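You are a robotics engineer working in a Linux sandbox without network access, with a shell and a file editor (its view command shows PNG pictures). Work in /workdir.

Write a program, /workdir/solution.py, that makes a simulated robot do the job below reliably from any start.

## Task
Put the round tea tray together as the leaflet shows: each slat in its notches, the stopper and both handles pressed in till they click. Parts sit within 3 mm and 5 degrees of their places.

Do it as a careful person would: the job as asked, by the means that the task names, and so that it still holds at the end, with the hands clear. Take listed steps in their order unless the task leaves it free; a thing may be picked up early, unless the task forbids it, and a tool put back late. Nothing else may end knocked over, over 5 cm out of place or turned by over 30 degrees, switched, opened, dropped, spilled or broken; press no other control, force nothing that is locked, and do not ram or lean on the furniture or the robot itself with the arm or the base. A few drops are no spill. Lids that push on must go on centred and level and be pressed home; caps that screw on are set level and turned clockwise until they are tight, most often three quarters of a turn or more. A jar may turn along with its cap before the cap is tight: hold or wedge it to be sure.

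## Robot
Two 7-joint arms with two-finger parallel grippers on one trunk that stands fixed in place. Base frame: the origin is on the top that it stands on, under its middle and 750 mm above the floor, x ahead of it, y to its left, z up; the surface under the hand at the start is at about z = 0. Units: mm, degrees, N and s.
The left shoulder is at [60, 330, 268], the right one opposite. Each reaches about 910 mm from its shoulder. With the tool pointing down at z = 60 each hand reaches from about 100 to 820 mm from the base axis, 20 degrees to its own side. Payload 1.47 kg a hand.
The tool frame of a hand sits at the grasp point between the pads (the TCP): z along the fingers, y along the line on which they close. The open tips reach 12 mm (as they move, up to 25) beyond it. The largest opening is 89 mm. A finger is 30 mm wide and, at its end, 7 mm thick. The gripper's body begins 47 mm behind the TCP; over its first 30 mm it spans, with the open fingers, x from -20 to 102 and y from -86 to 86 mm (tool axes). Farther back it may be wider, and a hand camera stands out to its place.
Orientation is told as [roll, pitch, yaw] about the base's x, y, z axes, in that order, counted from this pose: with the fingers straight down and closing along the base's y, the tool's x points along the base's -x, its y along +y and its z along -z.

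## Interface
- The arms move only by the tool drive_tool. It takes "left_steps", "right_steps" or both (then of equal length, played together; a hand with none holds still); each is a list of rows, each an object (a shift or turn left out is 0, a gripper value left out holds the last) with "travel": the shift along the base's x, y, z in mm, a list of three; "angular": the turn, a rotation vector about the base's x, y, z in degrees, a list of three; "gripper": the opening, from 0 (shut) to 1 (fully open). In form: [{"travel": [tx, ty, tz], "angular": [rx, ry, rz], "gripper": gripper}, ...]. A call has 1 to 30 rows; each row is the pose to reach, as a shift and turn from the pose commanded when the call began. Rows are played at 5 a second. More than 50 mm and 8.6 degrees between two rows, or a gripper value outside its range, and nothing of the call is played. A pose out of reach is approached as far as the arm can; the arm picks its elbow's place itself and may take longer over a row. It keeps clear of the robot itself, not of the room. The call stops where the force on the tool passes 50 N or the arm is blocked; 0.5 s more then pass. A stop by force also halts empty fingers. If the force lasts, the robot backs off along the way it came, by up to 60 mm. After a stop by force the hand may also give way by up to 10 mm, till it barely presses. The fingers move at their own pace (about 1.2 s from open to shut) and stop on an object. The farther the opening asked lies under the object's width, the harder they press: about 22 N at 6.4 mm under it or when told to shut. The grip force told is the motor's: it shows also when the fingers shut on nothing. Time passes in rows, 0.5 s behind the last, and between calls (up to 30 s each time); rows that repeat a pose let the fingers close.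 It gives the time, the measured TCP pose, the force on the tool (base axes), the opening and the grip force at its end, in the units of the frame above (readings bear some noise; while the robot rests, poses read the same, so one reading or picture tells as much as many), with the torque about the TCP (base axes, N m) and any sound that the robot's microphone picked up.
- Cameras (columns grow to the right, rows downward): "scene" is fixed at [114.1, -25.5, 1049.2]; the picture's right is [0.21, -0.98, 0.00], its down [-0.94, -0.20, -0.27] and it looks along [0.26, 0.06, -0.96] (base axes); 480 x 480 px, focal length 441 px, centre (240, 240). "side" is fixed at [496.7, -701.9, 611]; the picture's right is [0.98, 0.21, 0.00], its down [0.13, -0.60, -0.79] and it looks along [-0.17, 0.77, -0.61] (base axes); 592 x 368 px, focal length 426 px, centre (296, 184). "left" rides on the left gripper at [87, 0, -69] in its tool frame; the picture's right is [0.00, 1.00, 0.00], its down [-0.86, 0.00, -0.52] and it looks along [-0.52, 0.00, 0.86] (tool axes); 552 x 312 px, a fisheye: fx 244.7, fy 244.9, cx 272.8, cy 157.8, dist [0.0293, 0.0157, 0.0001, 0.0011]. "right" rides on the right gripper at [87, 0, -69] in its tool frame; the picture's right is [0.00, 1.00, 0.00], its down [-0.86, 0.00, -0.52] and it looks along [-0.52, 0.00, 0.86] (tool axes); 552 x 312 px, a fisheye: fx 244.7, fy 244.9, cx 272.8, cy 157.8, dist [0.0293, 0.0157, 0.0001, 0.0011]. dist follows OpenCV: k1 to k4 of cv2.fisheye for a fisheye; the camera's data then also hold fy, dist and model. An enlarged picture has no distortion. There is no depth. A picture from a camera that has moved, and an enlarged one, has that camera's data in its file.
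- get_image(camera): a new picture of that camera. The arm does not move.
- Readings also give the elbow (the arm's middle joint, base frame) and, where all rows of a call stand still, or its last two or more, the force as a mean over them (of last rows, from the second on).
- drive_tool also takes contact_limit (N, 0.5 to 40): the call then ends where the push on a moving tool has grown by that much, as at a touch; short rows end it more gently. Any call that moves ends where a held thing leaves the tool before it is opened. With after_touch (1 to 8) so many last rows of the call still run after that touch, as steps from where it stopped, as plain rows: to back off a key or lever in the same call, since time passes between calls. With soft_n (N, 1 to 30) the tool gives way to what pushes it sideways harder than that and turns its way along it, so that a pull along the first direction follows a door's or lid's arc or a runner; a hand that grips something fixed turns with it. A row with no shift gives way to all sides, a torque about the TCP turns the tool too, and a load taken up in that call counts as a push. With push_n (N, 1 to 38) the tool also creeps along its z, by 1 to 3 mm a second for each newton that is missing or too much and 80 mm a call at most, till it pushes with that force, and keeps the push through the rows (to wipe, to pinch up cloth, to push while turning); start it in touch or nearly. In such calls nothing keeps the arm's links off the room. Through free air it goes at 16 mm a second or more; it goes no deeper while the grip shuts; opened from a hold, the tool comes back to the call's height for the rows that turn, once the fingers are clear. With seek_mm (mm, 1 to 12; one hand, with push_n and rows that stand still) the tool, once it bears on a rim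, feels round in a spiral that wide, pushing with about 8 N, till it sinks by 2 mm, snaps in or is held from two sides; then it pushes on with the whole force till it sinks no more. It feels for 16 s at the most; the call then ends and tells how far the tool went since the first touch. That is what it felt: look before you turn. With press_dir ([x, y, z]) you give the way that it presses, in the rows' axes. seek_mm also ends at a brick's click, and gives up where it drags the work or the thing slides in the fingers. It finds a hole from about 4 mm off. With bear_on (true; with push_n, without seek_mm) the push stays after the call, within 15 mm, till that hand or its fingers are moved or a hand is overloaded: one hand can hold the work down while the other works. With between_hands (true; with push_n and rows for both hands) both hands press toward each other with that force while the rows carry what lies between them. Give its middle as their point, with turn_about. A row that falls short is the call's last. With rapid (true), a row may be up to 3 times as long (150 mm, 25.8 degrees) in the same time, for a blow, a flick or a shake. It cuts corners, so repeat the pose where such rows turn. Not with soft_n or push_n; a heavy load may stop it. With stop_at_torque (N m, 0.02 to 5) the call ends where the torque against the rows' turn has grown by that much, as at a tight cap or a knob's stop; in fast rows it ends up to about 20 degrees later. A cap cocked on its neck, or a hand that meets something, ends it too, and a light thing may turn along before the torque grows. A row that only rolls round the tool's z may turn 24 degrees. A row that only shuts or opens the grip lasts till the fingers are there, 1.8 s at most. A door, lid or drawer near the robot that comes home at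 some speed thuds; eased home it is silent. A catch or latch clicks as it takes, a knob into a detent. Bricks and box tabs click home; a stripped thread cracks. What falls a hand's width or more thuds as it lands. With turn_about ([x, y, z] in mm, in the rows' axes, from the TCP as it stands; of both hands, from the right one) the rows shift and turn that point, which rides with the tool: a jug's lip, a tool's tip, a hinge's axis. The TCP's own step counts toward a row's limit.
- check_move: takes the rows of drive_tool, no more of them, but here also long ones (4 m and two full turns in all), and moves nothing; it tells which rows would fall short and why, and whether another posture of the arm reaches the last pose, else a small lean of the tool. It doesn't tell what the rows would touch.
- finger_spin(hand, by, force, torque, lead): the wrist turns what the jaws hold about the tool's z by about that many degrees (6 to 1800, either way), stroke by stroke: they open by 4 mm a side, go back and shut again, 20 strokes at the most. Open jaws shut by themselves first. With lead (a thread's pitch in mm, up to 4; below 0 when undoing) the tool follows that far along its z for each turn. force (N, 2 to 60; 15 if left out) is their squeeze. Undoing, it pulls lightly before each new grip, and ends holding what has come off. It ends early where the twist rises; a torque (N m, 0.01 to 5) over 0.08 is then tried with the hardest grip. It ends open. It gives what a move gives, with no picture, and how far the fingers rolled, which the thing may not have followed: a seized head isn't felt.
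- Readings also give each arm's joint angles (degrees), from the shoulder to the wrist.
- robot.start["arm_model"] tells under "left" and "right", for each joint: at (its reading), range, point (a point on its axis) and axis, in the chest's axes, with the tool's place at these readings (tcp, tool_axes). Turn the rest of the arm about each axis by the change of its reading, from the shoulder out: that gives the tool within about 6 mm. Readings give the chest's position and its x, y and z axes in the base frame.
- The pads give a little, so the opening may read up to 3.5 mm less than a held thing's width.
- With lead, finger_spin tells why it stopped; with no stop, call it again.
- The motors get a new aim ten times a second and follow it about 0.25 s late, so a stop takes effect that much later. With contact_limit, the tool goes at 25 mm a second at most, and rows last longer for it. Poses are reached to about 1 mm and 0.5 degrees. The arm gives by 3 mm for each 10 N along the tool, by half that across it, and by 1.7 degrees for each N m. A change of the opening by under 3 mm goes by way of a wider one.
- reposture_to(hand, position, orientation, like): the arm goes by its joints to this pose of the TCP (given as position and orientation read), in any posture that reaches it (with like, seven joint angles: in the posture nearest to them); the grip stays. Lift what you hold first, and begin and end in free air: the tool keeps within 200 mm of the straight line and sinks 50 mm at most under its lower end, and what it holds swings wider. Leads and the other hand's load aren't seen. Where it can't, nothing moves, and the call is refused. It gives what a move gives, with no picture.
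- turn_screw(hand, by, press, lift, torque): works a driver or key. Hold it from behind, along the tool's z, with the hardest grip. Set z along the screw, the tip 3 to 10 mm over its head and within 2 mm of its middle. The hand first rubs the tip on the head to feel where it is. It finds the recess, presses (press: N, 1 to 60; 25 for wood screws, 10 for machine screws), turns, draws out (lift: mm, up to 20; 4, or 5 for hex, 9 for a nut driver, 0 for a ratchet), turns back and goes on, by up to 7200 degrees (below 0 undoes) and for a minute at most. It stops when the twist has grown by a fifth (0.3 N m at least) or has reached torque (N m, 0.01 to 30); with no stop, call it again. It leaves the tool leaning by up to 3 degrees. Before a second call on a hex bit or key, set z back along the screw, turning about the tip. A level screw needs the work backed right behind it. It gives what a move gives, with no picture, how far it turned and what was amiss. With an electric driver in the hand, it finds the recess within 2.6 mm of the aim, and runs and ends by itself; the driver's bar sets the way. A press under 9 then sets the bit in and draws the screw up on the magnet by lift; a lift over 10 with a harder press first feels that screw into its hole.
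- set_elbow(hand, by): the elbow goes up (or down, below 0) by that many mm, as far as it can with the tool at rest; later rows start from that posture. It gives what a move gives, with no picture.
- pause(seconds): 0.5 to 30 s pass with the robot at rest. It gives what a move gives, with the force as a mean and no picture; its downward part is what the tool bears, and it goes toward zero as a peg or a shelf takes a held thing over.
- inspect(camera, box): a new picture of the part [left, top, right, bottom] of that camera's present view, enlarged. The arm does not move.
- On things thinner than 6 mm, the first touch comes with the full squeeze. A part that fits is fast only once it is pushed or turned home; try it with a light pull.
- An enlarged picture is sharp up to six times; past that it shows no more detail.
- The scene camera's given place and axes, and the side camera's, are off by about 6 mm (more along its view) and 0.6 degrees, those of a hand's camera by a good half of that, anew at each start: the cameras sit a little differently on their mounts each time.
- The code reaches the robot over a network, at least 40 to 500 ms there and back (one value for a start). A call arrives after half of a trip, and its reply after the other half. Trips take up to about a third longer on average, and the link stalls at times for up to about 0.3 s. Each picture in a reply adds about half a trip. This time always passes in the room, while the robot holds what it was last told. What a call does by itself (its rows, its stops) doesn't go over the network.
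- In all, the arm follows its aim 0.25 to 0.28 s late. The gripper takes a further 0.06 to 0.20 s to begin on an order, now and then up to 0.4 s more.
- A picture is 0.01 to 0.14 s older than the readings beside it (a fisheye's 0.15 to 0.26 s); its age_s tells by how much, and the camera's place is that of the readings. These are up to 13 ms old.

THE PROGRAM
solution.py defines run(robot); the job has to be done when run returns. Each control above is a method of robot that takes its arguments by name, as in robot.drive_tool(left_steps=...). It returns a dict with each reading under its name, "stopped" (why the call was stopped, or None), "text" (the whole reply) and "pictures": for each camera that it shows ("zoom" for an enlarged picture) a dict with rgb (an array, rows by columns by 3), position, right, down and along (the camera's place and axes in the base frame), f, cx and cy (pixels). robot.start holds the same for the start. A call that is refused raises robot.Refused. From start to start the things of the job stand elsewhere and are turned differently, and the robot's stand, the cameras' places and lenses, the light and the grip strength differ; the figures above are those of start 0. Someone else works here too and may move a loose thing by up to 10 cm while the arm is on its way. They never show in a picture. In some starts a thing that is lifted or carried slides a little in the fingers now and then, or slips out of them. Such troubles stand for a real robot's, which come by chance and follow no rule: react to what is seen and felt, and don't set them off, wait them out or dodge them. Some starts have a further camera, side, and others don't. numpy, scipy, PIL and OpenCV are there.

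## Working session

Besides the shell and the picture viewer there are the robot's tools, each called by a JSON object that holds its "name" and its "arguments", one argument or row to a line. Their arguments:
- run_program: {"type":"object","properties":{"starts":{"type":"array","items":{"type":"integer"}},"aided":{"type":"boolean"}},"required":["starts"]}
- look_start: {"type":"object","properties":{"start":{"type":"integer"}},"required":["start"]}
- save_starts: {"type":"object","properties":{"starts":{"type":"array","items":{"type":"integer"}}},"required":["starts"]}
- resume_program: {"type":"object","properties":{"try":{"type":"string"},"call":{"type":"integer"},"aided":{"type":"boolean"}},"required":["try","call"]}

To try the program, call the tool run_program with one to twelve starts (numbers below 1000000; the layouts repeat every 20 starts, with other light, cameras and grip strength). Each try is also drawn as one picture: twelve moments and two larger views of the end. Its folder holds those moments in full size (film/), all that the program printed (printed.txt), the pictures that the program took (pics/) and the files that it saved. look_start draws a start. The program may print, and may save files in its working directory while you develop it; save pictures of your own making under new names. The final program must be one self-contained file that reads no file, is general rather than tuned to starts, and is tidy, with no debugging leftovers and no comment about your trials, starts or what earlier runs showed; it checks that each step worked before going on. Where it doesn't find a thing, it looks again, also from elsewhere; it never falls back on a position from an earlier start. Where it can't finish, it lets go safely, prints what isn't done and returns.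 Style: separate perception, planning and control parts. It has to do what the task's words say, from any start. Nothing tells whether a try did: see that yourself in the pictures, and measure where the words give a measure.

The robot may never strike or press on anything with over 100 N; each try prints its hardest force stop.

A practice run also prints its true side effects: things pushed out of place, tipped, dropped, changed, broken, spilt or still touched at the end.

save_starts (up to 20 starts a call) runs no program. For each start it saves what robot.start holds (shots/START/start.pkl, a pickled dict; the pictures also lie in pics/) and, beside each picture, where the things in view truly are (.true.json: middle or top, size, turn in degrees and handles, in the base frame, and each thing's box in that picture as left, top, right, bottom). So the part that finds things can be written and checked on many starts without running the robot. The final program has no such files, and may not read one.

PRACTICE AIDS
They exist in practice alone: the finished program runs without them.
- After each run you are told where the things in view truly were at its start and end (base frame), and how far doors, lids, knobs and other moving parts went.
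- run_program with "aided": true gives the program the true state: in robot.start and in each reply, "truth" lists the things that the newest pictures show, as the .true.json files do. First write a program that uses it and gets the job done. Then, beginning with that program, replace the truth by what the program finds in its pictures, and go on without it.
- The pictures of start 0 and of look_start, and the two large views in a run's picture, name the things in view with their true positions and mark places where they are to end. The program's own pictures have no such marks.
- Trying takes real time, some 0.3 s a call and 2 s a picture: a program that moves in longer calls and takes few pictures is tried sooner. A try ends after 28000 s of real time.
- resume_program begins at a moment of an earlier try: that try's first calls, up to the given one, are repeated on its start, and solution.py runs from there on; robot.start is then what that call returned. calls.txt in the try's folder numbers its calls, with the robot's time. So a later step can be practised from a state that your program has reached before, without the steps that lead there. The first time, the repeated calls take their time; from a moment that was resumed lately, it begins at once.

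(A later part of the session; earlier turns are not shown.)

```bash
cd /workdir && cat src/40_planning.py
```

```text
# ======================================================================
# Planning: kinematics, clearance, routes and the choice of grips
# ======================================================================

class Setback(Exception):
    """A step did not work out; the job looks again and tries anew."""
    weight = 1


class Lost(Setback):
    """A part was not found, though the table was surveyed from all sides."""
    weight = 5


class Blocked(Setback):
    """The arm did not get to a posture."""


class Misheld(Setback):
    """A part cannot be used as it sits in the fingers."""


class Dropped(Setback):
    """A part of some shape has left the fingers."""

    def __init__(self, shape):
        super().__init__("it slipped out of the fingers")
        self.shape = shape


class Terrain:
    """Height map of what the arms keep off, within a fence on either side."""

    CORNER = np.array([-250, -800])

    def __init__(self, fence, heights=None):
        self.fence = fence
        self.heights = np.zeros((1150, 1600), np.float32) if heights is None else heights

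    def _cells(self, points):
        cells = np.rint(points[..., :2] - self.CORNER).astype(int)
        return np.clip(cells, 0, np.array(self.heights.shape) - 1)

    def plus(self, clouds, margin):
        """This terrain with point clouds added, each grown sideways by margin."""
        heights = self.heights.copy()
        disc = cv2.getStructuringElement(cv2.MORPH_ELLIPSE, (2 * margin + 1,) * 2)
        for points in filter(len, clouds):
            cells = self._cells(points)
            low, high = np.maximum(cells.min(0) - margin, 0), cells.max(0) + margin + 1
            window = heights[low[0]:high[0], low[1]:high[1]]
            patch = np.zeros_like(window)
            np.maximum.at(patch, tuple((cells - low).T), points[:, 2])
            np.maximum(window, cv2.dilate(patch, disc), out=window)
        return Terrain(self.fence, heights)

    def at_least(self, height, beyond=-250):
        """This terrain, raised to a height everywhere or from some x on."""
        heights = self.heights.copy()
        rows = heights[int(beyond - self.CORNER[0]):]
        np.maximum(rows, height, out=rows)
        return Terrain(self.fence, heights)

    def filled(self, width):
        """This terrain without its hollows that are narrower than width."""
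        return Terrain(self.fence, cv2.morphologyEx(self.heights, cv2.MORPH_CLOSE, np.ones((width, width), np.uint8)))

    def clearance(self, points):
        cells = self._cells(points)
        above = points[..., 2] - self.heights[cells[..., 0], cells[..., 1]]
        return np.minimum(above, np.minimum(points[..., 1] - self.fence[0], self.fence[1] - points[..., 1]))


def column(centre, radius, height):
    """Points over the top of an upright cylinder."""
    return np.vstack([ring(r, height, int(3 * r) + 1, centre) for r in np.arange(radius, 0, -2.0)])


class Arm:
    """Kinematics and outer form of one arm; q holds any number of postures."""

    LIMITS = np.array([(-158, 158), (-105, 105), (-158, 158), (15, 177), (-158, 158), (18, 160), (-156, 156)])
    HAND_BALLS = ((0, 0, -210, 45), (0, 0, -150, 55), (0, 0, -90, 58), (88, 0, -82, 28), (0, 0, -20, 35))

    def __init__(self, side, start):
        model = start["arm_model"][side]
        chest = pose(start["chest position"], np.array(start["chest axes"]).T)
        self.at = np.array(model["at"])
        self.points = apply(chest, model["point"])
        self.axes = unit(np.array(model["axis"]) @ chest[:3, :3].T)
        x, _, z = model["tool_axes"]
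        self.tool_at = chest @ pose(model["tcp"], frame_from(x=x, z=z))
        self.shoulder = self.points[0]
        self.barred = np.empty((0, 7))      # postures that the arm did not get to
        self.twists = np.zeros((7, 4, 4))
        for twist, axis, point in zip(self.twists, self.axes, self.points):
            twist[:3, :3] = np.cross(np.eye(3), axis)
            twist[:3, 3] = -np.cross(axis, point)
        self._shape_links()

    def _shape_links(self):
        """Fills the links with balls. The upper arm bulges inward, and the forearm and the wrist outward."""
        shoulder, _, upper, elbow, wrist, _, flange = self.points
        _, lift, _, bend, along, nod, roll = self.axes * self.axes[0, 2]
        knee, back = wrist - 255 * along, unit(flange - self.tool_at[:3, 3])
        tubes = ((1, shoulder, upper, 56), (1, shoulder + 70 * lift, (shoulder + upper) / 2 + 30 * lift, 52),
                 (2, elbow + 15 * bend, elbow - 68 * bend, 52), (3, elbow - 68 * bend, knee - 72 * bend, 52),
                 (3, knee - 72 * bend, knee, 52), (4, knee, wrist, 50),
                 (4, wrist - 90 * along - 45 * nod, wrist - 68 * nod, 42), (5, wrist, flange, 48),
                 (5, flange + 45 * back, flange + 110 * back, 45))
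        balls = [(0, *(shoulder - z * Z), 66) for z in range(0, 260, 50)]
        for link, a, b, radius in tubes:
            balls += [(link, *p, radius) for p in np.linspace(a, b, int(np.linalg.norm(b - a) / 48) + 2)]
        balls += [(6, *apply(self.tool_at, ball[:3]), ball[3]) for ball in self.HAND_BALLS]
        balls = np.array(balls)
        self.ball_links, self.ball_centres, self.radii = balls[:, 0].astype(int), balls[:, 1:4], balls[:, 4]
        self.link_balls = (self.ball_links < 6) & (np.linalg.norm(self.ball_centres - shoulder, axis=1) > 100) \
            & (self.ball_links > 0)
        self.berths = self.radii + 32 * (self.ball_links == 0) + 12 * (self.ball_links == 1)
        base = self.ball_links == 0
        self.opposite = self.ball_centres[base] * (1, -1, 1), self.berths[base], np.zeros(base.sum(), bool)

    def _motions(self, q):
        turn = np.radians(np.atleast_2d(q) - self.at)[..., None, None]
        motions = np.eye(4) + np.sin(turn) * self.twists + (1 - np.cos(turn)) * (self.twists @ self.twists)
        for joint in range(1, 7):
            motions[:, joint] = motions[:, joint - 1] @ motions[:, joint]
        return motions

    def tool(self, q):
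        return self._motions(q)[:, 6] @ self.tool_at

    def balls(self, q):
        motions = self._motions(q)[:, self.ball_links]
        return np.einsum("nbij,bj->nbi", motions[..., :3, :3], self.ball_centres) + motions[..., :3, 3]

    def obstacle(self, q, load=None):
        """The arm in posture q as balls: their centres, their radii and which are on the hand or its load."""
        carried = np.empty((0, 3)) if load is None else apply(self.tool(q)[0], load[::len(load) // 12 + 1])
        return (np.vstack([self.balls(q)[0], carried]), np.r_[self.berths, np.full(len(carried), 20)],
                np.r_[self.ball_links == 6, np.ones(len(carried), bool)])

    def room(self, q, obstacle):
        """The least distance of the links that move from another arm."""
        moving = self.link_balls | (self.ball_links == 6)
        centres, radii, _ = obstacle
        return (np.linalg.norm(self.balls(q)[0, moving, None] - centres, axis=2) - self.radii[moving, None] - radii).min()

    def solve(self, T, q, rounds, hold_elbow=False):
        """Postures that reach T by the least joint motion from q, and which of them are usable."""
        q = np.array(q, float, ndmin=2)
        for _ in range(rounds):
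            motions = self._motions(q)
            tool = motions[:, 6] @ self.tool_at
            turn = Rotation.from_matrix(T[:3, :3] @ tool[:, :3, :3].transpose(0, 2, 1)).as_rotvec()
            miss = np.hstack([(T[:3, 3] - tool[:, :3, 3]) / 200, turn])
            if np.abs(miss).max() < 5e-4:
                break
            axes = np.einsum("njab,jb->nja", motions[..., :3, :3], self.axes)
            points = np.einsum("njab,jb->nja", motions[..., :3, :3], self.points) + motions[..., :3, 3]
            J = np.concatenate([np.cross(axes, tool[:, None, :3, 3] - points) / 200, axes], axis=2)
            J[:, 2] *= not hold_elbow
            step = (J @ np.linalg.solve(J.transpose(0, 2, 1) @ J + 1e-3 * np.eye(6), miss[..., None]))[..., 0]
            q += np.degrees(step / np.maximum(np.abs(step).max(1, keepdims=True) / 0.5, 1))
        q = (q + 180) % 360 - 180
        return q, (np.abs(miss).max(1) < 3e-3) & ((q > self.LIMITS[:, 0]) & (q < self.LIMITS[:, 1])).all(1)

    def follow(self, q, T):
        """The postures on the straight way from q to T, or None."""
        start, path = self.tool(q)[0], [q]
        distance, angle = gap(start, T)
        count = int(max(distance / 12, angle / 5)) + 1
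        for share in np.arange(1, count + 1) / count:
            reached, usable = self.solve(blend(start, T, share), path[-1], 8)
            if not usable[0] or np.abs(reached[0] - path[-1]).max() > 20:
                return None
            path.append(reached[0])

    def raised(self, q, height):
        """Posture q with the tool lifted straight to that height, or None if it is there already."""
        T = self.tool(q)[0]
        goal = shifted(T, (height - T[2, 3]) * Z)
        q = self.solve(goal, q, 15)[0][0]
        return q if T[2, 3] < height - 10 and gap(self.tool(q)[0], goal)[0] < 3 else None

    def postures(self, T):
        """Usable postures for a tool pose, the easiest first."""
        facing = heading(apply(T, (0, 0, -280)) - self.shoulder) * np.sign(self.axes[0, 2])
        seeds = np.array([(facing - 0.6 * swing, -10, swing, 115, twist, 75, 0)
                          for swing in (0, 25, -25, 50, -50) for twist in (0, 75, -75)])
        tools = self.tool(seeds)
        roll = np.degrees(np.arctan2(tools[:, :3, 1] @ T[:3, 0], tools[:, :3, 0] @ T[:3, 0]))
        seeds[:, 6] = roll * np.sign(self.axes[6] @ self.tool_at[:3, 2])
        q, usable = self.solve(T, seeds, 20, hold_elbow=True)
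        q = q[usable & (np.abs(q[:, None] - self.barred).max(2) > 6).all(1)]
        q = q[np.unique(np.rint(q / 10), axis=0, return_index=True)[1]]
        return q[np.argsort(self.strain(q))]

    def strain(self, q):
        middle, span = self.LIMITS.mean(1), np.ptp(self.LIMITS, axis=1) / 2
        return (q[..., 2] / 50) ** 2 + (q[..., 4] / 120) ** 2 + 2 * (((q - middle) / span) ** 8).sum(-1)


class Space:
    """Where one arm may go: over the terrain, clear of itself and of the other arm, with what it holds."""

    AROUND = np.vstack([ring(1, 0, 10), ring(0.7, -0.7, 6), -Z])

    def __init__(self, arm, terrain, opening, load=None, other=None, hands_meet=False):
        self.arm, self.terrain, self.other, self.hands_meet = arm, terrain, other, hands_meet
        self.skin = gripper_skin(round(opening))
        if load is not None:
            self.skin = np.vstack([self.skin, load])

    def clearances(self, q):
        """For each posture, the room left at each of many places on the arm."""
        arm = self.arm
        tools, balls = arm.tool(q), arm.balls(q)
        links = balls[:, arm.link_balls, None] + arm.radii[arm.link_balls, None, None] * self.AROUND
        hand = self.skin @ tools[:, :3, :3].transpose(0, 2, 1) + tools[:, None, :3, 3]
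        rooms = [self.terrain.clearance(hand), self.terrain.clearance(links.reshape(len(tools), -1, 3)) - 3]
        outer, inner = arm.ball_links >= 5, arm.ball_links <= 1
        rooms.append(self._between(balls[:, outer], arm.radii[outer], balls[:, inner], arm.radii[inner]).min(2))
        centres, radii, on_hand = self.other or arm.opposite
        room = self._between(balls, arm.radii, centres[None], radii) - 10
        if self.hands_meet:
            room[:, np.outer(arm.ball_links == 6, on_hand)] = np.inf
        else:
            rooms.append(self._between(hand[:, ::-1][:, :200:4], np.zeros(50), centres[None], radii).min(2))
        return np.hstack(rooms + [room.min(2)])

    @staticmethod
    def _between(a, a_radii, b, b_radii):
        return np.linalg.norm(a[:, :, None] - b[:, None], axis=3) - a_radii[:, None] - b_radii

    def hand_room(self, T):
        return self.terrain.clearance(apply(T, self.skin)).min()

    def posture(self, T, margin, near=None, then=()):
        """A clear posture at T from which the tool can go straight on through further poses, or None."""
        if self.hand_room(T) < margin:
            return None
        options = self.arm.postures(T)
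        if near is not None and len(options):
            options = options[np.argsort(self.arm.strain(options) + np.abs(options - near).max(1) / 100)]
        for q in options:
            if self.clearances(q).min() >= margin and self.runs(q, then):
                return q
        return None

    def runs(self, q, poses):
        """Whether the arm's links stay clear while the tool goes straight through the poses."""
        for T in poses:
            path = self.arm.follow(q, T)
            if path is None or self.clearances(path)[:, len(self.skin):].min() < 0:
                return False
            q = path[-1]
        return True

    def route(self, start, goal, margin=20.0):
        """Postures that lead from start to goal by straight joint moves, or None."""
        needed = np.minimum(self.clearances(np.array([start, goal])).min(0) - 3, margin)

        def clear(a, b):
            steps = np.linspace(a, b, int(np.abs(b - a).max() / 2.5) + 2)
            return all((self.clearances(steps[k::4]) >= needed).all() for k in range(min(4, len(steps))))

        for vias in self._detours(start, goal):
            stops = [start, *vias, goal]
            if all(clear(a, b) for a, b in zip(stops, stops[1:])):
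                return [q for a, b in zip(stops, stops[1:]) for q in self._hops(a, b)]
        return None

    def _detours(self, start, goal):
        yield []
        for height in (110, 170, 240, 320):
            over = [self.arm.raised(q, height) for q in (start, (start + goal) / 2, goal)]
            for vias in ([over[1]], [over[0]], [over[2]], [over[0], over[2]]):
                if all(q is not None for q in vias):
                    yield vias
        chance = np.random.default_rng(0)
        for spread in np.linspace(10, 50, 80):
            via = np.clip((start + goal) / 2 + spread * chance.normal(size=7), *self.arm.LIMITS.T)
            yield [via]
            yield [q for q in (self.arm.raised(start, 200), via, self.arm.raised(goal, 200)) if q is not None]

    def _hops(self, a, b):
        """A joint move, halved until the tool keeps near the straight line."""
        places = self.arm.tool(np.linspace(a, b, 9))[:, :3, 3]
        stray = np.linalg.norm(places - np.linspace(places[0], places[-1], 9), axis=1).max()
        if stray < 140 and places[:, 2].min() > places[[0, -1], 2].min() - 30:
            return [b]
        return self._hops(a, (a + b) / 2) + self._hops((a + b) / 2, b)
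```

```bash
cd /workdir && cat src/45_bench.py
```

```text
LOW_THINGS = 56.0       # the parts, the tub and their holders all stay under this height
SPARE_OPENING, LEAST_SPARE = 9.0, 3.7
DRAG = 18.0             # how far a part is dragged to make room for the fingers
BASE_SIZES = (86, 32), (74, 190)        # radius and height of the foot and the column of an arm


class Bench:
    """What is known of the table: the tub, the parts and what stands around them."""

    def __init__(self, arms, postures):
        self.arms = arms
        self.side = max(np.max([arm.balls(q)[0][:, 1] + arm.radii for arm, q in zip(arms, postures)]), 475)
        self.stands = [column((30, 0), 60, 900)] + [column(arm.shoulder[:2], *size) for arm in arms for size in BASE_SIZES]
        self.fixed = Terrain((-700, self.side)).at_least(280, 200).at_least(400, 550)
        self.tall, self.greys, self.margin = np.empty((0, 3)), np.empty((0, 3)), 0
        self.tub, self.loose, self.fitted = None, [], {}
        self.clutter, self.mishaps, self.bumps = None, [], []

    def take_in(self, tall, margin):
        """Replaces the cautious guess at the surroundings by the tall points that were seen."""
        known = [arm.shoulder for arm in self.arms] + [self.tub[:3, 3]]
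        self.tall = solid_points(tall[cKDTree(np.array(known)[:, :2]).query(tall[:, :2])[0] > 122])
        self.margin = margin
        self.bound()

    def bound(self):
        """Fences the table in at a wall that was seen, or else not far beyond the parts."""
        spread = np.vstack([fit.cloud for fit in self.loose]).max(0) if self.loose else np.array([520, 560])
        tall = self.tall[self.tall[:, 2] > LOW_THINGS]
        wall = tall[(tall[:, 1] > 460) & (tall[:, 0] < 520), 1]
        side = max(np.median(wall) - 12 if len(wall) else spread[1] + 55, self.side)
        spires = tall[(tall[:, 2] > 175) & (tall[:, 0] < 560) & (tall[:, 1] < 460)] + 15 * Z
        self.fixed = Terrain((-700, side)).plus([tall], self.margin).filled(71).plus([spires], 25).plus(self.stands, 2)
        self.fixed = self.fixed.at_least(400, max(spread[0] + 110, 660))

    def may_hold_parts(self, points):
        """Whether points lie on the open table, near enough to the tub and off the known parts."""
        taken = self.fixed.plus([fit.cloud + 99 * Z for fit in self.fitted_parts() + self.loose], 3)
        near = np.linalg.norm(points[..., :2] - self.tub[:2, 3], axis=-1) < 560
        return near & (taken.clearance(points * (1, 1, 0) + (LOW_THINGS + 8) * Z) > 0)

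    def fitted_parts(self):
        return [Fit(self.tub @ T, place.shape) for place, T in self.fitted.items()]

    def unbook(self, place, fit):
        """Counts a fitted part as loose again."""
        del self.fitted[place]
        self.loose.append(fit)

    def on_tray(self, points):
        return np.linalg.norm(points[..., :2] - self.tub[:2, 3], axis=-1) < TUB_RADIUS + 3

    def screens(self, fit):
        """The tub as boxes, if a loose part lies beside it."""
        return [] if self.on_tray(fit.T[:3, 3]) else [tub_boxes().at(self.tub)]

    def covers(self, without=None):
        """Boxes round the fitted and the long parts but one, for telling what they hide."""
        parts = [Fit(self.tub @ T, place.shape) for place, T in self.fitted.items() if place is not without]
        return [fit.box() for fit in parts + [fit for fit in self.loose if fit.shape.long] if fit is not without]

    def terrain(self, without=None):
        """Everything on the table but one part, and but the board or cloth on which that lies."""
        if self.tub is None:
            return self.fixed
        tray = [apply(self.tub, tub_skin())] + [fit.cloud for fit in self.fitted_parts()]
        others = [fit.cloud for fit in self.loose if fit is not without]
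        if without is None or without.cloud[:, 2].min() < 4:
            others.append(self.greys)
        return self.fixed.plus(tray + self.bumps, 0).plus(others, 2)

    def airspace(self):
        return self.terrain().at_least(LOW_THINGS)

    def goal(self, place):
        """The pose for a part. The bearers have play along their slots, and the slats follow their notches."""
        if place.shape.kind != "slat":
            return self.tub @ place.T
        sides = np.array([BEARER_Y, -BEARER_Y])
        slats = [T[0, 3] - other.T[0, 3] + (sides - T[1, 3]) * T[0, 0] / T[1, 0]
                 for other, T in self.fitted.items() if other.shape.kind == "slat"]
        left, right = np.mean(slats, 0) if slats else [T[0, 3] for other, T in self.fitted.items() if other.shape is BEARER]
        skew = np.clip(np.degrees((right - left) / (2 * BEARER_Y)), -3, 3)
        return self.tub @ shifted(place.T, (left + right) / 2 * X) @ spin(skew * Z)

    def rank(self, fit):
        """Lower for the loose part that is better taken first; one that lies on the tray must go first."""
        failures = sum(np.linalg.norm(T[:2, 3] - fit.T[:2, 3]) < 25 for T in self.mishaps)
        return 0.3 * (failures // 3) - fit.support - 10 * self.on_tray(fit.T[:3, 3])

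    def hemmed_in(self, fit):
        """Whether the fingers have come down more than once on something beside a part."""
        return sum(fit.box().distance(bump).min() < 25 for bump in self.bumps) > 1

    def doubt_obstacles(self, fit):
        """Forgets the low things that were thought to lie beside a part."""
        self.greys = self.greys[fit.box().distance(self.greys) > 40]
        self.bumps.clear()

    def wariness(self, T):
        """A cost for tool poses near which something went wrong."""
        return 3.0 * sum(distance < 12 and angle < 20 for distance, angle in (gap(T, other) for other in self.mishaps))


def viewpoint(target, distance, yaw, pitch):
    """The tool pose from which the hand camera looks at a target."""
    R = tool_rotation(yaw, pitch)
    return pose(target - R @ (distance * CAMERA_MOUNT[:3, :3] @ unit((0, -0.07, 1)) + CAMERA_MOUNT[:3, 3]), R)


CLOSE_VIEWS = sorted(itertools.product(range(-140, 141, 20), (0, 20, 40, 55, -15, -30), (1, 1.25, 1.5, 1.9)),
                     key=lambda view: (view[0] / 70) ** 2 + ((view[1] - 10) / 35) ** 2 + 6 * view[2])
ROUND_VIEWS = [(-110, 5, 1), (-55, 50, 1), (0, 0, 1), (55, 50, 1), (110, 5, 1), (55, -10, 1), (-55, -10, 1), (0, 35, 1)]


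def awkwardness(arm, T):
    """From 0 to 1, how far the wrist has to roll from the middle of its range."""
    return angle_between(T[:3, 0] * (1, 1, 0), (T[:3, 3] - arm.shoulder) * (1, 1, 0)) / 180


def backed(T, distance):
    """A tool pose drawn back along the fingers."""
    return T @ pose(-distance * Z)


def hands_clear(taker, held_width, taken_width, margin=2.4):
    """Whether a second tool, at pose taker in the first one's frame, can come and take over without touching."""
    moments = [(held_width, taken_width + SPARE_OPENING, backed(taker, d)) for d in (0, 15, 40)]
    moments += [(held_width + SPARE_OPENING, taken_width, shifted(taker, d * Z)) for d in (0, 15, 40)]
    return all(gripper_boxes(first).distance(apply(T, gripper_skin(round(second)))).min() > margin
               for first, second, T in moments)


@lru_cache(maxsize=None)
def tilted(shape, grip, roll):
    """The tool in a part's frame when a grip is tilted across it, and how wide the part then is between the fingers."""
    if not roll:
        return grip.T, grip.width
    tip = tip_reach(grip.width)
    T = swung(grip.T, apply(grip.T, (tip - 2) * Z), roll * grip.T[:3, 0])
    x, y, z = apply(inv(T), shape.skin).T
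    between = np.r_[y[(np.abs(x) < HALF_FINGER) & (z < tip)], 0]
    return T @ pose((between.min() + between.max()) / 2 * Y), max(np.ptp(between), grip.width)


@dataclass
class Reach:
    """A tool pose, the pose in free air from which the tool goes there straight, and the posture at that."""
    T: np.ndarray
    hover: np.ndarray
    q: np.ndarray
    grip: Grip = None
    opening: float = None


class Planner:
    """Chooses grips, and the poses for picking, passing and fitting a part."""

    def __init__(self, bench, without=None):
        self.bench, self.ground, self.air = bench, bench.terrain(without), bench.airspace()
        self.fits_in = lru_cache(None)(lambda arm, place, grip: bool(self.fitting(arm, place, inv(grip.T), grip.width)))

    def aims(self, place, held, width):
        """The tool poses that put a part, held at pose held, in its place and leave room for the fingers."""
        close = Space(None, self.ground, width + 2)
        poses = (self.bench.goal(place) @ S @ inv(held) for S in place.shape.symmetries)
        return [T for T in poses if T[2, 2] < -0.68 and close.hand_room(T) > -1.5]

    def fitting(self, arm, place, held, width):
        """How an arm fits a part that it holds, or None."""
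        space = Space(arm, self.air, width, apply(held, place.shape.outline))
        for T in sorted(self.aims(place, held, width), key=lambda T: awkwardness(arm, T) + self.bench.wariness(T)):
            hover = shifted(T, max(LOW_THINGS + 8 - apply(T, space.skin)[:, 2].min(), 20) * Z)
            q = space.posture(hover, 4, then=[T])
            if q is not None:
                return Reach(T, hover, q)
        return None

    def passings(self, giver, taker, place, held, width):
        """Yields the reaches of two arms for passing a part into a grip in which it can be fitted."""
        load = apply(held, place.shape.outline)
        space = Space(giver, self.air, width, load)
        usable = (grip for grip in place.shape.grips if grip.fits and hands_clear(held @ grip.T, width, grip.width)
                  and self.fits_in(taker, place, grip))
        for grip in itertools.islice(usable, 6):
            for T in self._meetings(giver, taker, held, held @ grip.T):
                q = space.posture(T, 15, then=[backed(T, 75)])
                if q is None:
                    continue
                theirs, other = T @ held @ grip.T, giver.obstacle(q, load)
                near = Space(taker, self.air, grip.width + SPARE_OPENING, other=other, hands_meet=True)
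                far = Space(taker, self.air, grip.width + SPARE_OPENING, other=other)
                taken = near.posture(backed(theirs, 85), 10, then=[theirs])
                if taken is not None and near.hand_room(theirs) > 15 and far.clearances(taken).min() > 0:
                    yield Reach(T, T, q), Reach(theirs, backed(theirs, 85), taken, grip, grip.width + SPARE_OPENING)
                    break

    def _meetings(self, giver, taker, held, theirs):
        """Poses for the giving tool in which both tools come from their own sides, the lower ones first."""
        across = unit(Z - theirs[:3, 2])
        down = unit(Z + theirs[:3, 2] + 0.01 * X) if theirs[2, 2] > -0.95 else X
        own = frame_from(x=across, y=down)
        toward = unit(taker.shoulder - giver.shoulder)
        options = []
        for x, z, tip, swing in itertools.product((290, 240), (130, 170, 220), (0, 30, -30, 60, -60, 90, 180), (0, 20, -20)):
            R = rot(swing * Z) @ rot(-tip * Y) @ frame_from(x=toward, y=-Z) @ own.T
            T = pose(np.array([x, self.bench.tub[1, 3] / 2, z]) - R @ held[:3, 3], R)
            options.append((z / 60 + abs(tip) / 40 + abs(swing) / 25 - x / 100 + self.bench.wariness(T), T))
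        return [T for _, T in sorted(options, key=lambda option: option[0])[:40]]

    def pickings(self, arm, fit, serves, patience):
        """Yields the reaches for picking up a part in a grip that serves; gives up after some that do not."""
        ground = self.ground.plus([column(fit.T[:2, 3], 60, max(fit.cloud[:, 2].min() - 1.5, 0))], 2)
        useless = []
        for T, grip, opening in self._holds(arm, fit):
            if grip in useless or len(useless) > patience:
                continue
            space, close = Space(arm, self.air, opening), Space(arm, ground, opening)
            hover = backed(T, max((LOW_THINGS + 8 - apply(T, space.skin)[:, 2].min()) / -T[2, 2], 45))
            clear = all(close.hand_room(blend(T, hover, share)) > -1 for share in (0, 0.2, 0.5))
            q = space.posture(hover, 4, then=[T, *self.lifting(T, fit)]) if clear else None
            if q is not None and serves(grip):
                yield Reach(T, hover, q, grip, opening)
            elif q is not None:
                useless.append(grip)

    def _holds(self, arm, fit):
        """Tool poses from above, with their grips and openings, the best first; some are tilted across the part."""
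        options = []
        for grip, roll in itertools.product(fit.shape.grips, (0, 10, -10, 18, -18)):
            if roll and (fit.shape is STOPPER or grip.width > 20):
                continue
            T, width = tilted(fit.shape, grip, roll)
            T = fit.T @ T
            if T[2, 2] < -0.69:
                slant = (angle_between(T[:3, 2], -Z) / 25) ** 2 + abs(roll) / 2.5
                cost = grip.cost + slant + awkwardness(arm, T) + self.bench.wariness(T)
                options += [(cost + extra, T, grip, width + spare)
                            for extra, spare in ((0, SPARE_OPENING), (4, LEAST_SPARE + 1))]
        return [option[1:] for option in sorted(options, key=lambda option: option[0])]

    def picking(self, arms, fit, place):
        """An arm and its reach for a part: in a grip in which it is fitted, or else passed to the
        other arm, or else in any grip, to lay it where it is easier to take."""
        def direct(arm, grip):
            return grip.fits and self.fits_in(arm, place, grip)

        def passed(arm, grip):
            return any(self.passings(arm, arms[arm is arms[0]], place, inv(grip.T), grip.width))

        for (serves, patience), arm in itertools.product(((direct, 30), (passed, 10), (lambda *_: True, 0)), arms):
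            for reach in self.pickings(arm, fit, partial(serves, arm), patience):
                return arm, reach
        return None, None

    def lifting(self, T, fit):
        """The tool poses that lift a part, first drawing it out from under the tub's ear if it lies there."""
        cloud, poses = apply(inv(self.bench.tub), fit.cloud), []
        under = cloud[(np.abs(cloud[:, 0]) < 35) & (np.abs(cloud[:, 1]) > 93) & (np.abs(cloud[:, 1]) < 118)]
        if len(under) and under[:, 2].max() < TUB_HEIGHT - 9:
            outward = np.sign(under[0, 1]) * (119 - np.abs(under[:, 1]).min()) * self.bench.tub[:3, 1]
            poses = [shifted(T, 4 * Z), shifted(T, 4 * Z + outward)]
        last = poses[-1] if poses else T
        return poses + [shifted(last, max(LOW_THINGS + 8 - fit.cloud[:, 2].min(), 25) * Z)]

    def pressings(self, arm, fit, way=0 * Z):
        """Yields the reaches for pressing on a part with the shut finger tips, and for going a way from there."""
        close, cloud, options = Space(arm, self.ground, 0), fit.cloud, []
        spots = [x * X for x in (0, 35, -35, 60, -60) if abs(x) < fit.shape.size[0] / 2] if fit.shape.long \
            else [(fit.shape.size[2] / 2 - 4) * Z]
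        for spot, ahead, turn in itertools.product(spots, (0, 3, 6) if way.any() else (0,), range(0, 360, 90)):
            top = apply(fit.T, spot)
            top[2] = cloud[np.linalg.norm(cloud[:, :2] - top[:2], axis=1) < 8, 2].max()
            T = pose(top + ahead * unit(way) + tip_reach(0) * Z, tool_rotation(heading(fit.T[:, 0]) + turn))
            crosswise = turn % 180 > 0
            cost = awkwardness(arm, T) + self.bench.wariness(T) + ahead / 3 + abs(spot[0]) / 20
            options.append((cost + (crosswise == way.any()), T))
        for _, T in sorted(options, key=lambda option: option[0]):
            hover = shifted(T, max(LOW_THINGS + 8 + tip_reach(0) - T[2, 3], 20) * Z)
            if min(close.hand_room(T), close.hand_room(shifted(T, way))) > 0.5:
                q = Space(arm, self.air, 0).posture(hover, 4, then=[shifted(T, -8 * Z), shifted(T, way)])
                if q is not None:
                    yield Reach(T, hover, q)

    def drags(self, fit):
        """The ways in which a part is free to be dragged, those toward open ground first."""
        across = rot((heading(fit.T[:, 0]) + 90) * Z) @ X
        ways = DRAG * (np.array([across, -across]) if fit.shape.long else ring(1, 0, 8))
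        foot = apply(fit.T, fit.shape.outline) * (1, 1, 0) + (fit.cloud[:, 2].min() + 3) * Z
        around = (foot[::4, None] + np.vstack([ring(radius, 0, 8) for radius in (4, 12, 22, 40)])).reshape(-1, 3)

        def blocked(points):
            return np.mean(self.ground.clearance(points) < 0)

        def crowding(way):
            toward_bumps = sum(unit(bump.mean(0) - fit.T[:3, 3]) @ unit(way) for bump in self.bench.bumps)
            return 10 * blocked(around + way) + toward_bumps + self.bench.wariness(shifted(fit.T, way)) / 2

        return sorted((way for way in ways if blocked(foot + way / 2) < blocked(foot) + 0.12), key=crowding)

    def restings(self, arm, shape, held, width):
        """Yields the reaches for laying a held part down level on bare table, well away from the arms' bases."""
        axis = held[:3, 0] if abs(held[1, 2]) > 0.7 else held[:3, 2]
        lean, load = (heading(axis[[2, 0]]) + 45) % 90 - 45, apply(held, shape.outline)
        close, space = Space(arm, self.ground, width + SPARE_OPENING + 6, load), Space(arm, self.air, width, load)
        options, cramped = [], self.ground.plus([self.bench.greys], 25)
        for x, y, yaw in itertools.product(range(-175, 176, 25), range(-300, 301, 30), range(0, 360, 90)):
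            R, spot = tool_rotation(yaw) @ rot(-lean * Y), self.bench.tub[:2, 3] + (x, y)
            T = pose(np.r_[spot - (R @ held[:3, 3])[:2], -(load @ R[2]).min()], R)
            if spot[0] > 175 and min(np.linalg.norm(spot - other.shoulder[:2]) for other in self.bench.arms) > 235:
                crowding = 100 * self.bench.clutter(apply(T, load)) + 5 * np.mean(cramped.clearance(apply(T, load) * (1, 1, 0)) < 0)
                options.append((crowding + awkwardness(arm, T) / 2, T))
        for _, T in sorted(options, key=lambda option: option[0]):
            hover = shifted(T, (LOW_THINGS + 8) * Z)
            q = space.posture(hover, 4, then=[T]) if close.hand_room(T) > -3 else None
            if q is not None:
                yield Reach(T, hover, q)
```

```bash
cd /workdir && cat src/50_control.py dev/hooks.py; cat lg.sh f.sh dev/rv.py
```

```text
# ======================================================================
# Control: the two hands
# ======================================================================

class Link:
    """The robot, with its newest readings and what it has heard."""

    def __init__(self, robot):
        self.robot, self.readings = robot, robot.start
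        self.latched = None     # true after the click of a snap fit, false after one has popped open

    def call(self, name, **arguments):
        try:
            reply = getattr(self.robot, name)(**arguments)
        except self.robot.Refused as refusal:
            raise Blocked(f"{name} was refused: {refusal}") from None
        if "left_position" in reply:
            self.readings = reply
        for sound in re.findall("snap|click|pop", str(reply.get("heard"))):
            self.latched = sound != "pop"
        return reply


@dataclass
class Held:
    shape: Shape
    T: np.ndarray       # the part in the tool's frame
    width: float
    setbacks: int = 0

    def roll_over(self):
        """Notes that a slat is held across its height rather than its width, or the other way round."""
        self.T, self.width = self.T @ spin(90 * X), round(self.shape.size[1:].sum() - self.width)


class Hand:
    """One arm with its gripper and its camera.

    Each move ends a little off its aim, anew each time. So moves are reckoned from the aim,
    which the rows of drive_tool count from, and not from the measured pose."""

    GIVE = np.array([0.15, 0.15, 0.3])      # mm for each N, along the tool's axes

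    def __init__(self, link, side):
        self.link, self.side = link, side
        self.arm = Arm(side, link.robot.start)
        self.lens = link.robot.start["pictures"][side]
        self.camera_error, self.held = np.zeros(6), None
        self.aim = self.T

    def _read(self, name):
        return np.array(self.link.readings[f"{self.side}_{name}"], float)

    @property
    def T(self):
        turn = Rotation.from_euler("xyz", self._read("orientation"), degrees=True)
        return pose(self._read("position"), turn.as_matrix() @ TOOL_DOWN)

    @property
    def q(self):
        return self._read("joint angles")

    @property
    def force(self):
        return self._read("wrist_force")

    @property
    def opening(self):
        return float(self._read("opening"))

    @property
    def load(self):
        return self.held and apply(self.held.T, self.held.shape.outline)

    @property
    def part(self):
        return Fit(self.T @ self.held.T, self.held.shape)

    @property
    def boxes(self):
        return gripper_boxes(self.opening).at(self.T)

    def _arrive(self, aim):
        """Notes the aim after a move and tells that it was reached, unless the readings speak against it."""
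        unloaded = self.T @ pose(-self.GIVE * (self.force @ self.T[:3, :3]))
        distance, angle = gap(aim, unloaded)
        self.aim = aim if distance < 3 and angle < 2 else unloaded
        return distance < 4 and angle < 3

    def _drive(self, rows, **options):
        return self.link.call("drive_tool", **{f"{self.side}_steps": rows}, **options)

    def line(self, T, pace=30.0, rest=1, **options):
        """Moves the tool straight to T, at most pace mm in a row; tells whether it was stopped short."""
        shift, turn = T[:3, 3] - self.aim[:3, 3], rotvec(T[:3, :3] @ self.aim[:3, :3].T)
        count = min(int(max(np.linalg.norm(shift) / pace, np.linalg.norm(turn) / 7)) + 1, 30 - rest)
        shares = np.minimum(np.arange(1, count + rest + 1) / count, 1)
        stopped = self._drive([{"travel": (s * shift).tolist(), "angular": (s * turn).tolist()} for s in shares],
                              **options)["stopped"]
        share = (self.T[:3, 3] - self.aim[:3, 3]) @ shift / max(shift @ shift, 1e-6) if stopped else 1
        arrived = self._arrive(blend(self.aim, T, np.clip(share, 0, 1)))
        return bool(stopped) or not arrived

    def feel(self, T, pace, limit, rest=1):
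        """Moves straight to T but stops where the force has grown by limit; tells whether it did."""
        return self.line(T, pace, rest, contact_limit=limit)

    def seek(self):
        """Presses down and feels round in a spiral for a hole."""
        self._drive([{}] * 3, push_n=9, seek_mm=4, press_dir=[0, 0, -1])
        self._arrive(self.T)

    def wipe(self, way):
        """Moves a level way while pressing down lightly."""
        self._drive([{"travel": (share * way).tolist()} for share in np.linspace(0, 1, 12)], push_n=4)
        self._arrive(self.T)

    def burdened(self):
        """Whether more than a part hangs on the tool."""
        if self.force[2] < -0.9:
            self.link.call("pause", seconds=1.5)
        return self.force[2] < -1.3

    def touched(self):
        """Points on what a finger has come down on; the torque under a light push tells which finger it is."""
        T, tip = self.T, tip_reach(self.opening)
        self.line(backed(self.aim, -2.2), 1, rest=5)
        force, torque = self.force @ T[:3, :3], 1000 * self._read("wrist_torque") @ T[:3, :3]
        inner, outer = np.copysign(self.opening / 2 + np.array([2, 12]), -torque[0] - tip * force[1])
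        return Boxes([-HALF_FINGER, HALF_FINGER, inner, outer, tip, tip], T).surface(0.7)

    def open_to(self, opening):
        self._drive([{"gripper": float(np.clip(opening / FULL_OPENING, 0, 1))}] * 2)

    def hop(self, q):
        """Goes by the joints to posture q; tells whether it got there."""
        T = self.arm.tool(q)[0]
        reply = self.link.call("reposture_to", hand=self.side, position=T[:3, 3].tolist(),
                               orientation=roll_pitch_yaw(T[:3, :3] @ TOOL_DOWN), like=q.tolist())
        self._arrive(T)
        return not reply["stopped"] and np.abs(self.q - q).max() < 25

    def travel(self, space, q):
        """Goes to posture q along a clear route."""
        route = space.route(self.q, q)
        if route is None:
            raise Blocked(f"no clear way for the {self.side} hand")
        try:
            for stop in route:
                arrived = self.hop(stop)
                self.check_hold()
                if not arrived:
                    raise Blocked(f"the {self.side} hand was held up")
        except Blocked:
            self.arm.barred = np.vstack([self.arm.barred, q])
            raise

    def check_hold(self):
        """Makes sure that the fingers still stand as they did on the held part."""
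        if self.held and not -3.5 < self.opening - self.held.width < 2.5:
            self.open_to(0)
            if self.opening < 3:
                self.held, shape = None, self.held.shape
                raise Dropped(shape)
            self.held.width = self.opening
            raise Misheld("it has turned in the fingers")

    def close_on(self, shape, grip, T):
        """Shuts the fingers on a part that lies as a grip at tool pose T expects it."""
        self.open_to(0)
        if abs(self.opening - grip.width) > 2.4:
            raise Setback("the fingers did not close on it as they should")
        self.held = Held(shape, shifted(inv(grip.T), apply(inv(self.T), T[:3, 3]) * (1, 0, 1)), grip.width)
        if shape.kind == "slat" and (self.opening < 13.5 if grip.width == 14 else self.opening > 14):
            self.held.roll_over()

    def let_go(self, spare):
        """Opens the fingers by spare mm and draws them back off the part."""
        self.open_to(self.opening + spare)
        self.held = None
        self.feel(backed(self.aim, 25), 6, 6)

    def pixels(self, points):
        """Where points show in the hand camera's fisheye picture."""
        seen = apply(inv(nudged(self.T @ CAMERA_MOUNT, self.camera_error)), points)
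        off = np.maximum(np.hypot(seen[:, 0], seen[:, 1]), 1e-9)
        angle = np.arctan2(off, seen[:, 2])
        bent = angle * (1 + sum(k * angle ** (2 * n + 2) for n, k in enumerate(self.lens["dist"])))
        return (self.lens["cx"], self.lens["cy"]) + seen[:, :2] * (bent / off)[:, None] * self.lens["f"]

    def look(self, points=None, shields=()):
        """An enlarged picture that takes in the points, or else the middle of the view."""
        rows, columns = self.lens["rgb"].shape[:2]
        low, high = np.array([(columns - rows) / 2, 0]), np.array([(columns + rows) / 2, rows])
        if points is not None:
            pixels = self.pixels(points)
            low = np.clip(pixels.min(0), (low[0] - 50, 0), (high[0], rows - 50))
            high = np.clip(pixels.max(0), low + 50, (high[0] + 50, rows))
        picture = self.link.call("inspect", camera=self.side, box=[int(v) for v in (*low, *high)])["pictures"]["zoom"]
        told = pose(picture["position"], frame_from(x=picture["right"], z=picture["along"]))
        return View(picture, blend(told, self.T @ CAMERA_MOUNT, 0.5), self, [self.boxes, *shields])
import time, pickle, traceback, os
_T0=time.time(); _LOG=open('log.txt','w'); _N=[0]; _VIEWS=[]; _CALLS=[0]
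np.set_printoptions(precision=2,suppress=True,linewidth=200)
def log(*a): print(*a,file=_LOG,flush=True)
def _pose(T): return f"{T[:3,3].round(1)} yaw {heading(T[:,0]):.1f} pitch {np.degrees(np.arcsin(T[2,0])):.1f} roll {np.degrees(np.arctan2(T[2,1],T[2,2])):.1f}"
_call=Link.call
def _logged(self,name,**k):
    try: r=_call(self,name,**k)
    except Setback as e: log('   REFUSED',name,e,k.get('hand'),np.round(k.get('position',0)),np.round(k.get('like',0)),self.readings['left_joint angles'],self.readings['right_joint angles']); raise
    _CALLS[0]+=1
    s=k.get('hand') or k.get('camera') or ('left' if 'left_steps' in k else 'right'); R=self.readings
    opts={a:b for a,b in k.items() if a not in('left_steps','right_steps','hand','position','orientation','like','camera','press_dir')}
    rows=k.get(s+'_steps'); extra={a:b for a,b in r.items() if not a.startswith(('left','right','chest','stopped in')) and 'times; it' not in a and a not in('pictures','text','truth','clock','stopped')}
    log(f"  #{_CALLS[0]} t={R['clock']:.0f} {name[:5]} {s[0]}",(len(rows),np.round(rows[-1].get('travel',()),1),rows[0].get('gripper','')) if rows else '',opts or '',*(('->',R[s+'_position'],'F',R[s+'_wrist_force'],*(('T',R[s+'_wrist_torque']) if rows and len(rows) in(8,9) and not opts else ()),'o',R[s+'_opening'],'g',R[s+'_gripper_force']) if name!='inspect' else ()),(r.get('stopped') or '').replace('the force on the tool changed by as much as was asked','TOUCH').split('; the commanded')[0].replace('stopped in ','').replace(f'({s} hand)',''),extra or '')
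    if r.get('stopped') and 'as much as was asked' not in r['stopped']: log('      TEXT',' | '.join(l for l in r['text'].split('\n') if not l.startswith(('left_','right_','chest','clock')))[:500])
    return r
Link.call=_logged
_vinit=View.__init__
def _vi(self,picture,T,hand,shields):
    _vinit(self,picture,T,hand,shields); self.rgb=picture['rgb']; self.n=_CALLS[0]
    self.raw=dict(f=picture['f'],cx=picture['cx'],cy=picture['cy'],rgb=cv2.imencode('.png',picture['rgb'])[1])
    os.makedirs('v',exist_ok=True)
    pickle.dump((self.raw,T,hand.side,hand.camera_error,[(s.limits,s.T) for s in shields],hand.T,hand.held and (hand.held.shape.name,hand.held.T,hand.held.width)),open(f'v/{self.n}.pkl','wb'))
View.__init__=_vi
def _fitlog(name):
    f=globals()[name]
    def g(*a,**k):
        t=time.process_time(); r=f(*a,**k)
        views=[v for x in list(a)+list(k.values()) if isinstance(x,list) for v in x if isinstance(v,View)]
        for x in (r if isinstance(r,list) else [r]):
            log(f' {name}',[v.n for v in views],*((x.shape.name if x.shape else '',_pose(x.T),'s %.2f l %.0f'%(x.support,x.length)) if isinstance(x,Fit) else (x if x is None else _pose(x),)),'%.1fs'%(time.process_time()-t))
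            if isinstance(x,Fit) and name!='spot_parts': pickle.dump((name,[v.n for v in views],x.shape and x.shape.name,x.T),_FITS); _FITS.flush()
        return r
    globals()[name]=g
_FITS=open('fits.pkl','wb')
for _n in('measure_tub','measure_part','measure_held','check_held','measure_fitted','spot_parts','spot_tub'): _fitlog(_n)
_fit_part=fit_part
def fit_part(*a,**k):
    r=_fit_part(*a,**k)
    caller=traceback.extract_stack(limit=2)[0].name
    if caller not in('<genexpr>','best_fit','check_held','<listcomp>'):
        log(' fit in',caller,[v.n for v in a[2]],r.shape.name,_pose(r.T),'s %.2f l %.0f'%(r.support,r.length),'from',_pose(a[1])); pickle.dump((caller,[v.n for v in a[2]],r.shape.name,r.T),_FITS); _FITS.flush()
    return r
def _wrap(cls,name):
    f=getattr(cls,name)
    def g(self,*a,**k):
        d=[x.side if isinstance(x,Hand) else x.shape.name+str(x.T[:3,3].round(1)) if isinstance(x,(Place,Fit)) else f'T {_pose(x.T)} grip {x.grip and (x.grip.width,x.grip.cost,x.grip.T[:3,3].round(1))}' if isinstance(x,Reach) else _pose(x) if isinstance(x,np.ndarray) and x.shape==(4,4) else '' for x in a]
        log(f'== {name}',*d,f'[real {time.time()-_T0:.0f} cpu {time.process_time():.0f}]')
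        if name=='fill': pickle.dump(dict(bench={a:b for a,b in vars(self.bench).items() if a in('tall','margin','tub','side')},loose=[(x.shape.name,x.T,x.support) for x in self.bench.loose],fitted=[T for T in self.bench.fitted.values()],cam=[h.camera_error for h in self.hands]),open(f'state_{_CALLS[0]}.pkl','wb'))
        try: r=f(self,*a,**k)
        except Setback as e: log('   SETBACK',name,type(e).__name__,e); raise
        if name=='examine': log('   held',_pose(a[0].held.T),a[0].held.width)
        return r
    setattr(cls,name,g)
for _n in('prepare','calibrate','find_tub','find_part','pick','grasp','examine','pass_over','line_up','insert','confirm','recover','fill','press_home','drag','work_free','put_down','review','survey','finish'):
    if hasattr(Fitter,_n): _wrap(Fitter,_n)
_run=run
def run(robot):
    try: _run(robot)
    except Exception: log(traceback.format_exc()); print(traceback.format_exc()[-600:])
    print('calls',_CALLS[0],'real %.0f cpu %.0f'%(time.time()-_T0,time.process_time()))
#!/bin/bash
# usage: lg.sh run from-line to-line
sed -n "${2:-1},${3:-\$}p" /workdir/runs/$1/log.txt | grep -v "repos.*g [0-9.]* *$\|inspe" | sed -E 's/array\(\[\], dtype=float64\), //; s/array//g; s/\{.contact_limit.: ([0-9]+)\}/lim\1/; s/ +/ /g; s/(0\.[0-9]{2})[0-9]+/\1/; s/, \x27\x27\)/)/; s/ drive / /; s/ t=[0-9]+//; s/\[ /[/g; s/ \]/]/g; s/ ,/,/g; s/ \[real.*//; s/ g [0-9.]+//; s/measure_/m_/; s/ [0-9.]+s$//; s/\(\[/[/; s/\]\)\)/])/' | cut -c1-190
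#!/bin/bash
# usage: f.sh run pattern nth count  : condensed log from the nth match of pattern
n=$(grep -n "$2" /workdir/runs/$1/log.txt | sed -n "${3:-1}p" | cut -d: -f1)
/workdir/lg.sh $1 $n 99999 | grep -v "^== \(find\|recov\|exam\|pick\|confirm\|line_up\)\|SETBACK \(pick\|line_up\)\|fit in grasp \[[0-9]*\]" | sed -E 's/ from \[.*//' | head -${4:-40}
from env import *
def runview(run,n):
    raw,T,side,err,shields,tool,held=pickle.load(open(f'/workdir/runs/{run}/v/{n}.pkl','rb'))
    h=FakeHand(side); h.camera_error=err
    p=dict(raw); p['rgb']=cv2.imdecode(raw['rgb'],1)
    v=View(p,T,h,[Boxes(l,t) for l,t in shields]); v.rgb=p['rgb']; v.tool=tool; v.held=held; v.n=n; return v
def fits(run):
    out=[]; f=open(f'/workdir/runs/{run}/fits.pkl','rb')
    try:
        while True: out.append(pickle.load(f))
    except EOFError: return out
def dots(v,px,size=500,cols=None):
    im=np.ascontiguousarray(np.clip(255*(v.rgb[...,::-1]/np.percentile(v.rgb,99.5))**0.7,0,255).astype(np.uint8))
    for k,P in enumerate(px):
        for u in P: cv2.circle(im,tuple(int(round(x*8)) for x in u),9,[(0,0,255),(255,0,0),(0,255,0)][k],-1,cv2.LINE_AA,3)
    s=size/max(im.shape[:2]); im=cv2.resize(im,None,fx=s,fy=s,interpolation=cv2.INTER_AREA); t=np.zeros((size,size,3),np.uint8); t[:im.shape[0],:im.shape[1]]=im[:size,:size]
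    cv2.putText(t,str(v.n),(4,16),0,.5,(0,255,255),1); return t
def mont(ims,n=3,fn='/tmp/a.png'):
    ims=list(ims); ims+=[np.zeros_like(ims[0])]*(-len(ims)%n); cv2.imwrite(fn,np.vstack([np.hstack(ims[k:k+n]) for k in range(0,len(ims),n)]))
def state(run,n):
    d=pickle.load(open(f'/workdir/runs/{run}/state_{n}.pkl','rb')); i=int(run.split('start')[1])%20
    S=layout(i)[2]; arms=[Arm(s,S) for s in('right','left')]; b=Bench(arms,[np.array(S[s+'_joint angles']) for s in('right','left')])
    for k,v in d['bench'].items(): setattr(b,k,v)
    by={p.shape.name:p.shape for p in leaflet()}
    b.loose=[Fit(T,by[n],s) for n,T,s in d['loose']]; b.places=leaflet(); b.fitted=dict(zip(b.places,d['fitted'])); b.bound(); return b,arms
```

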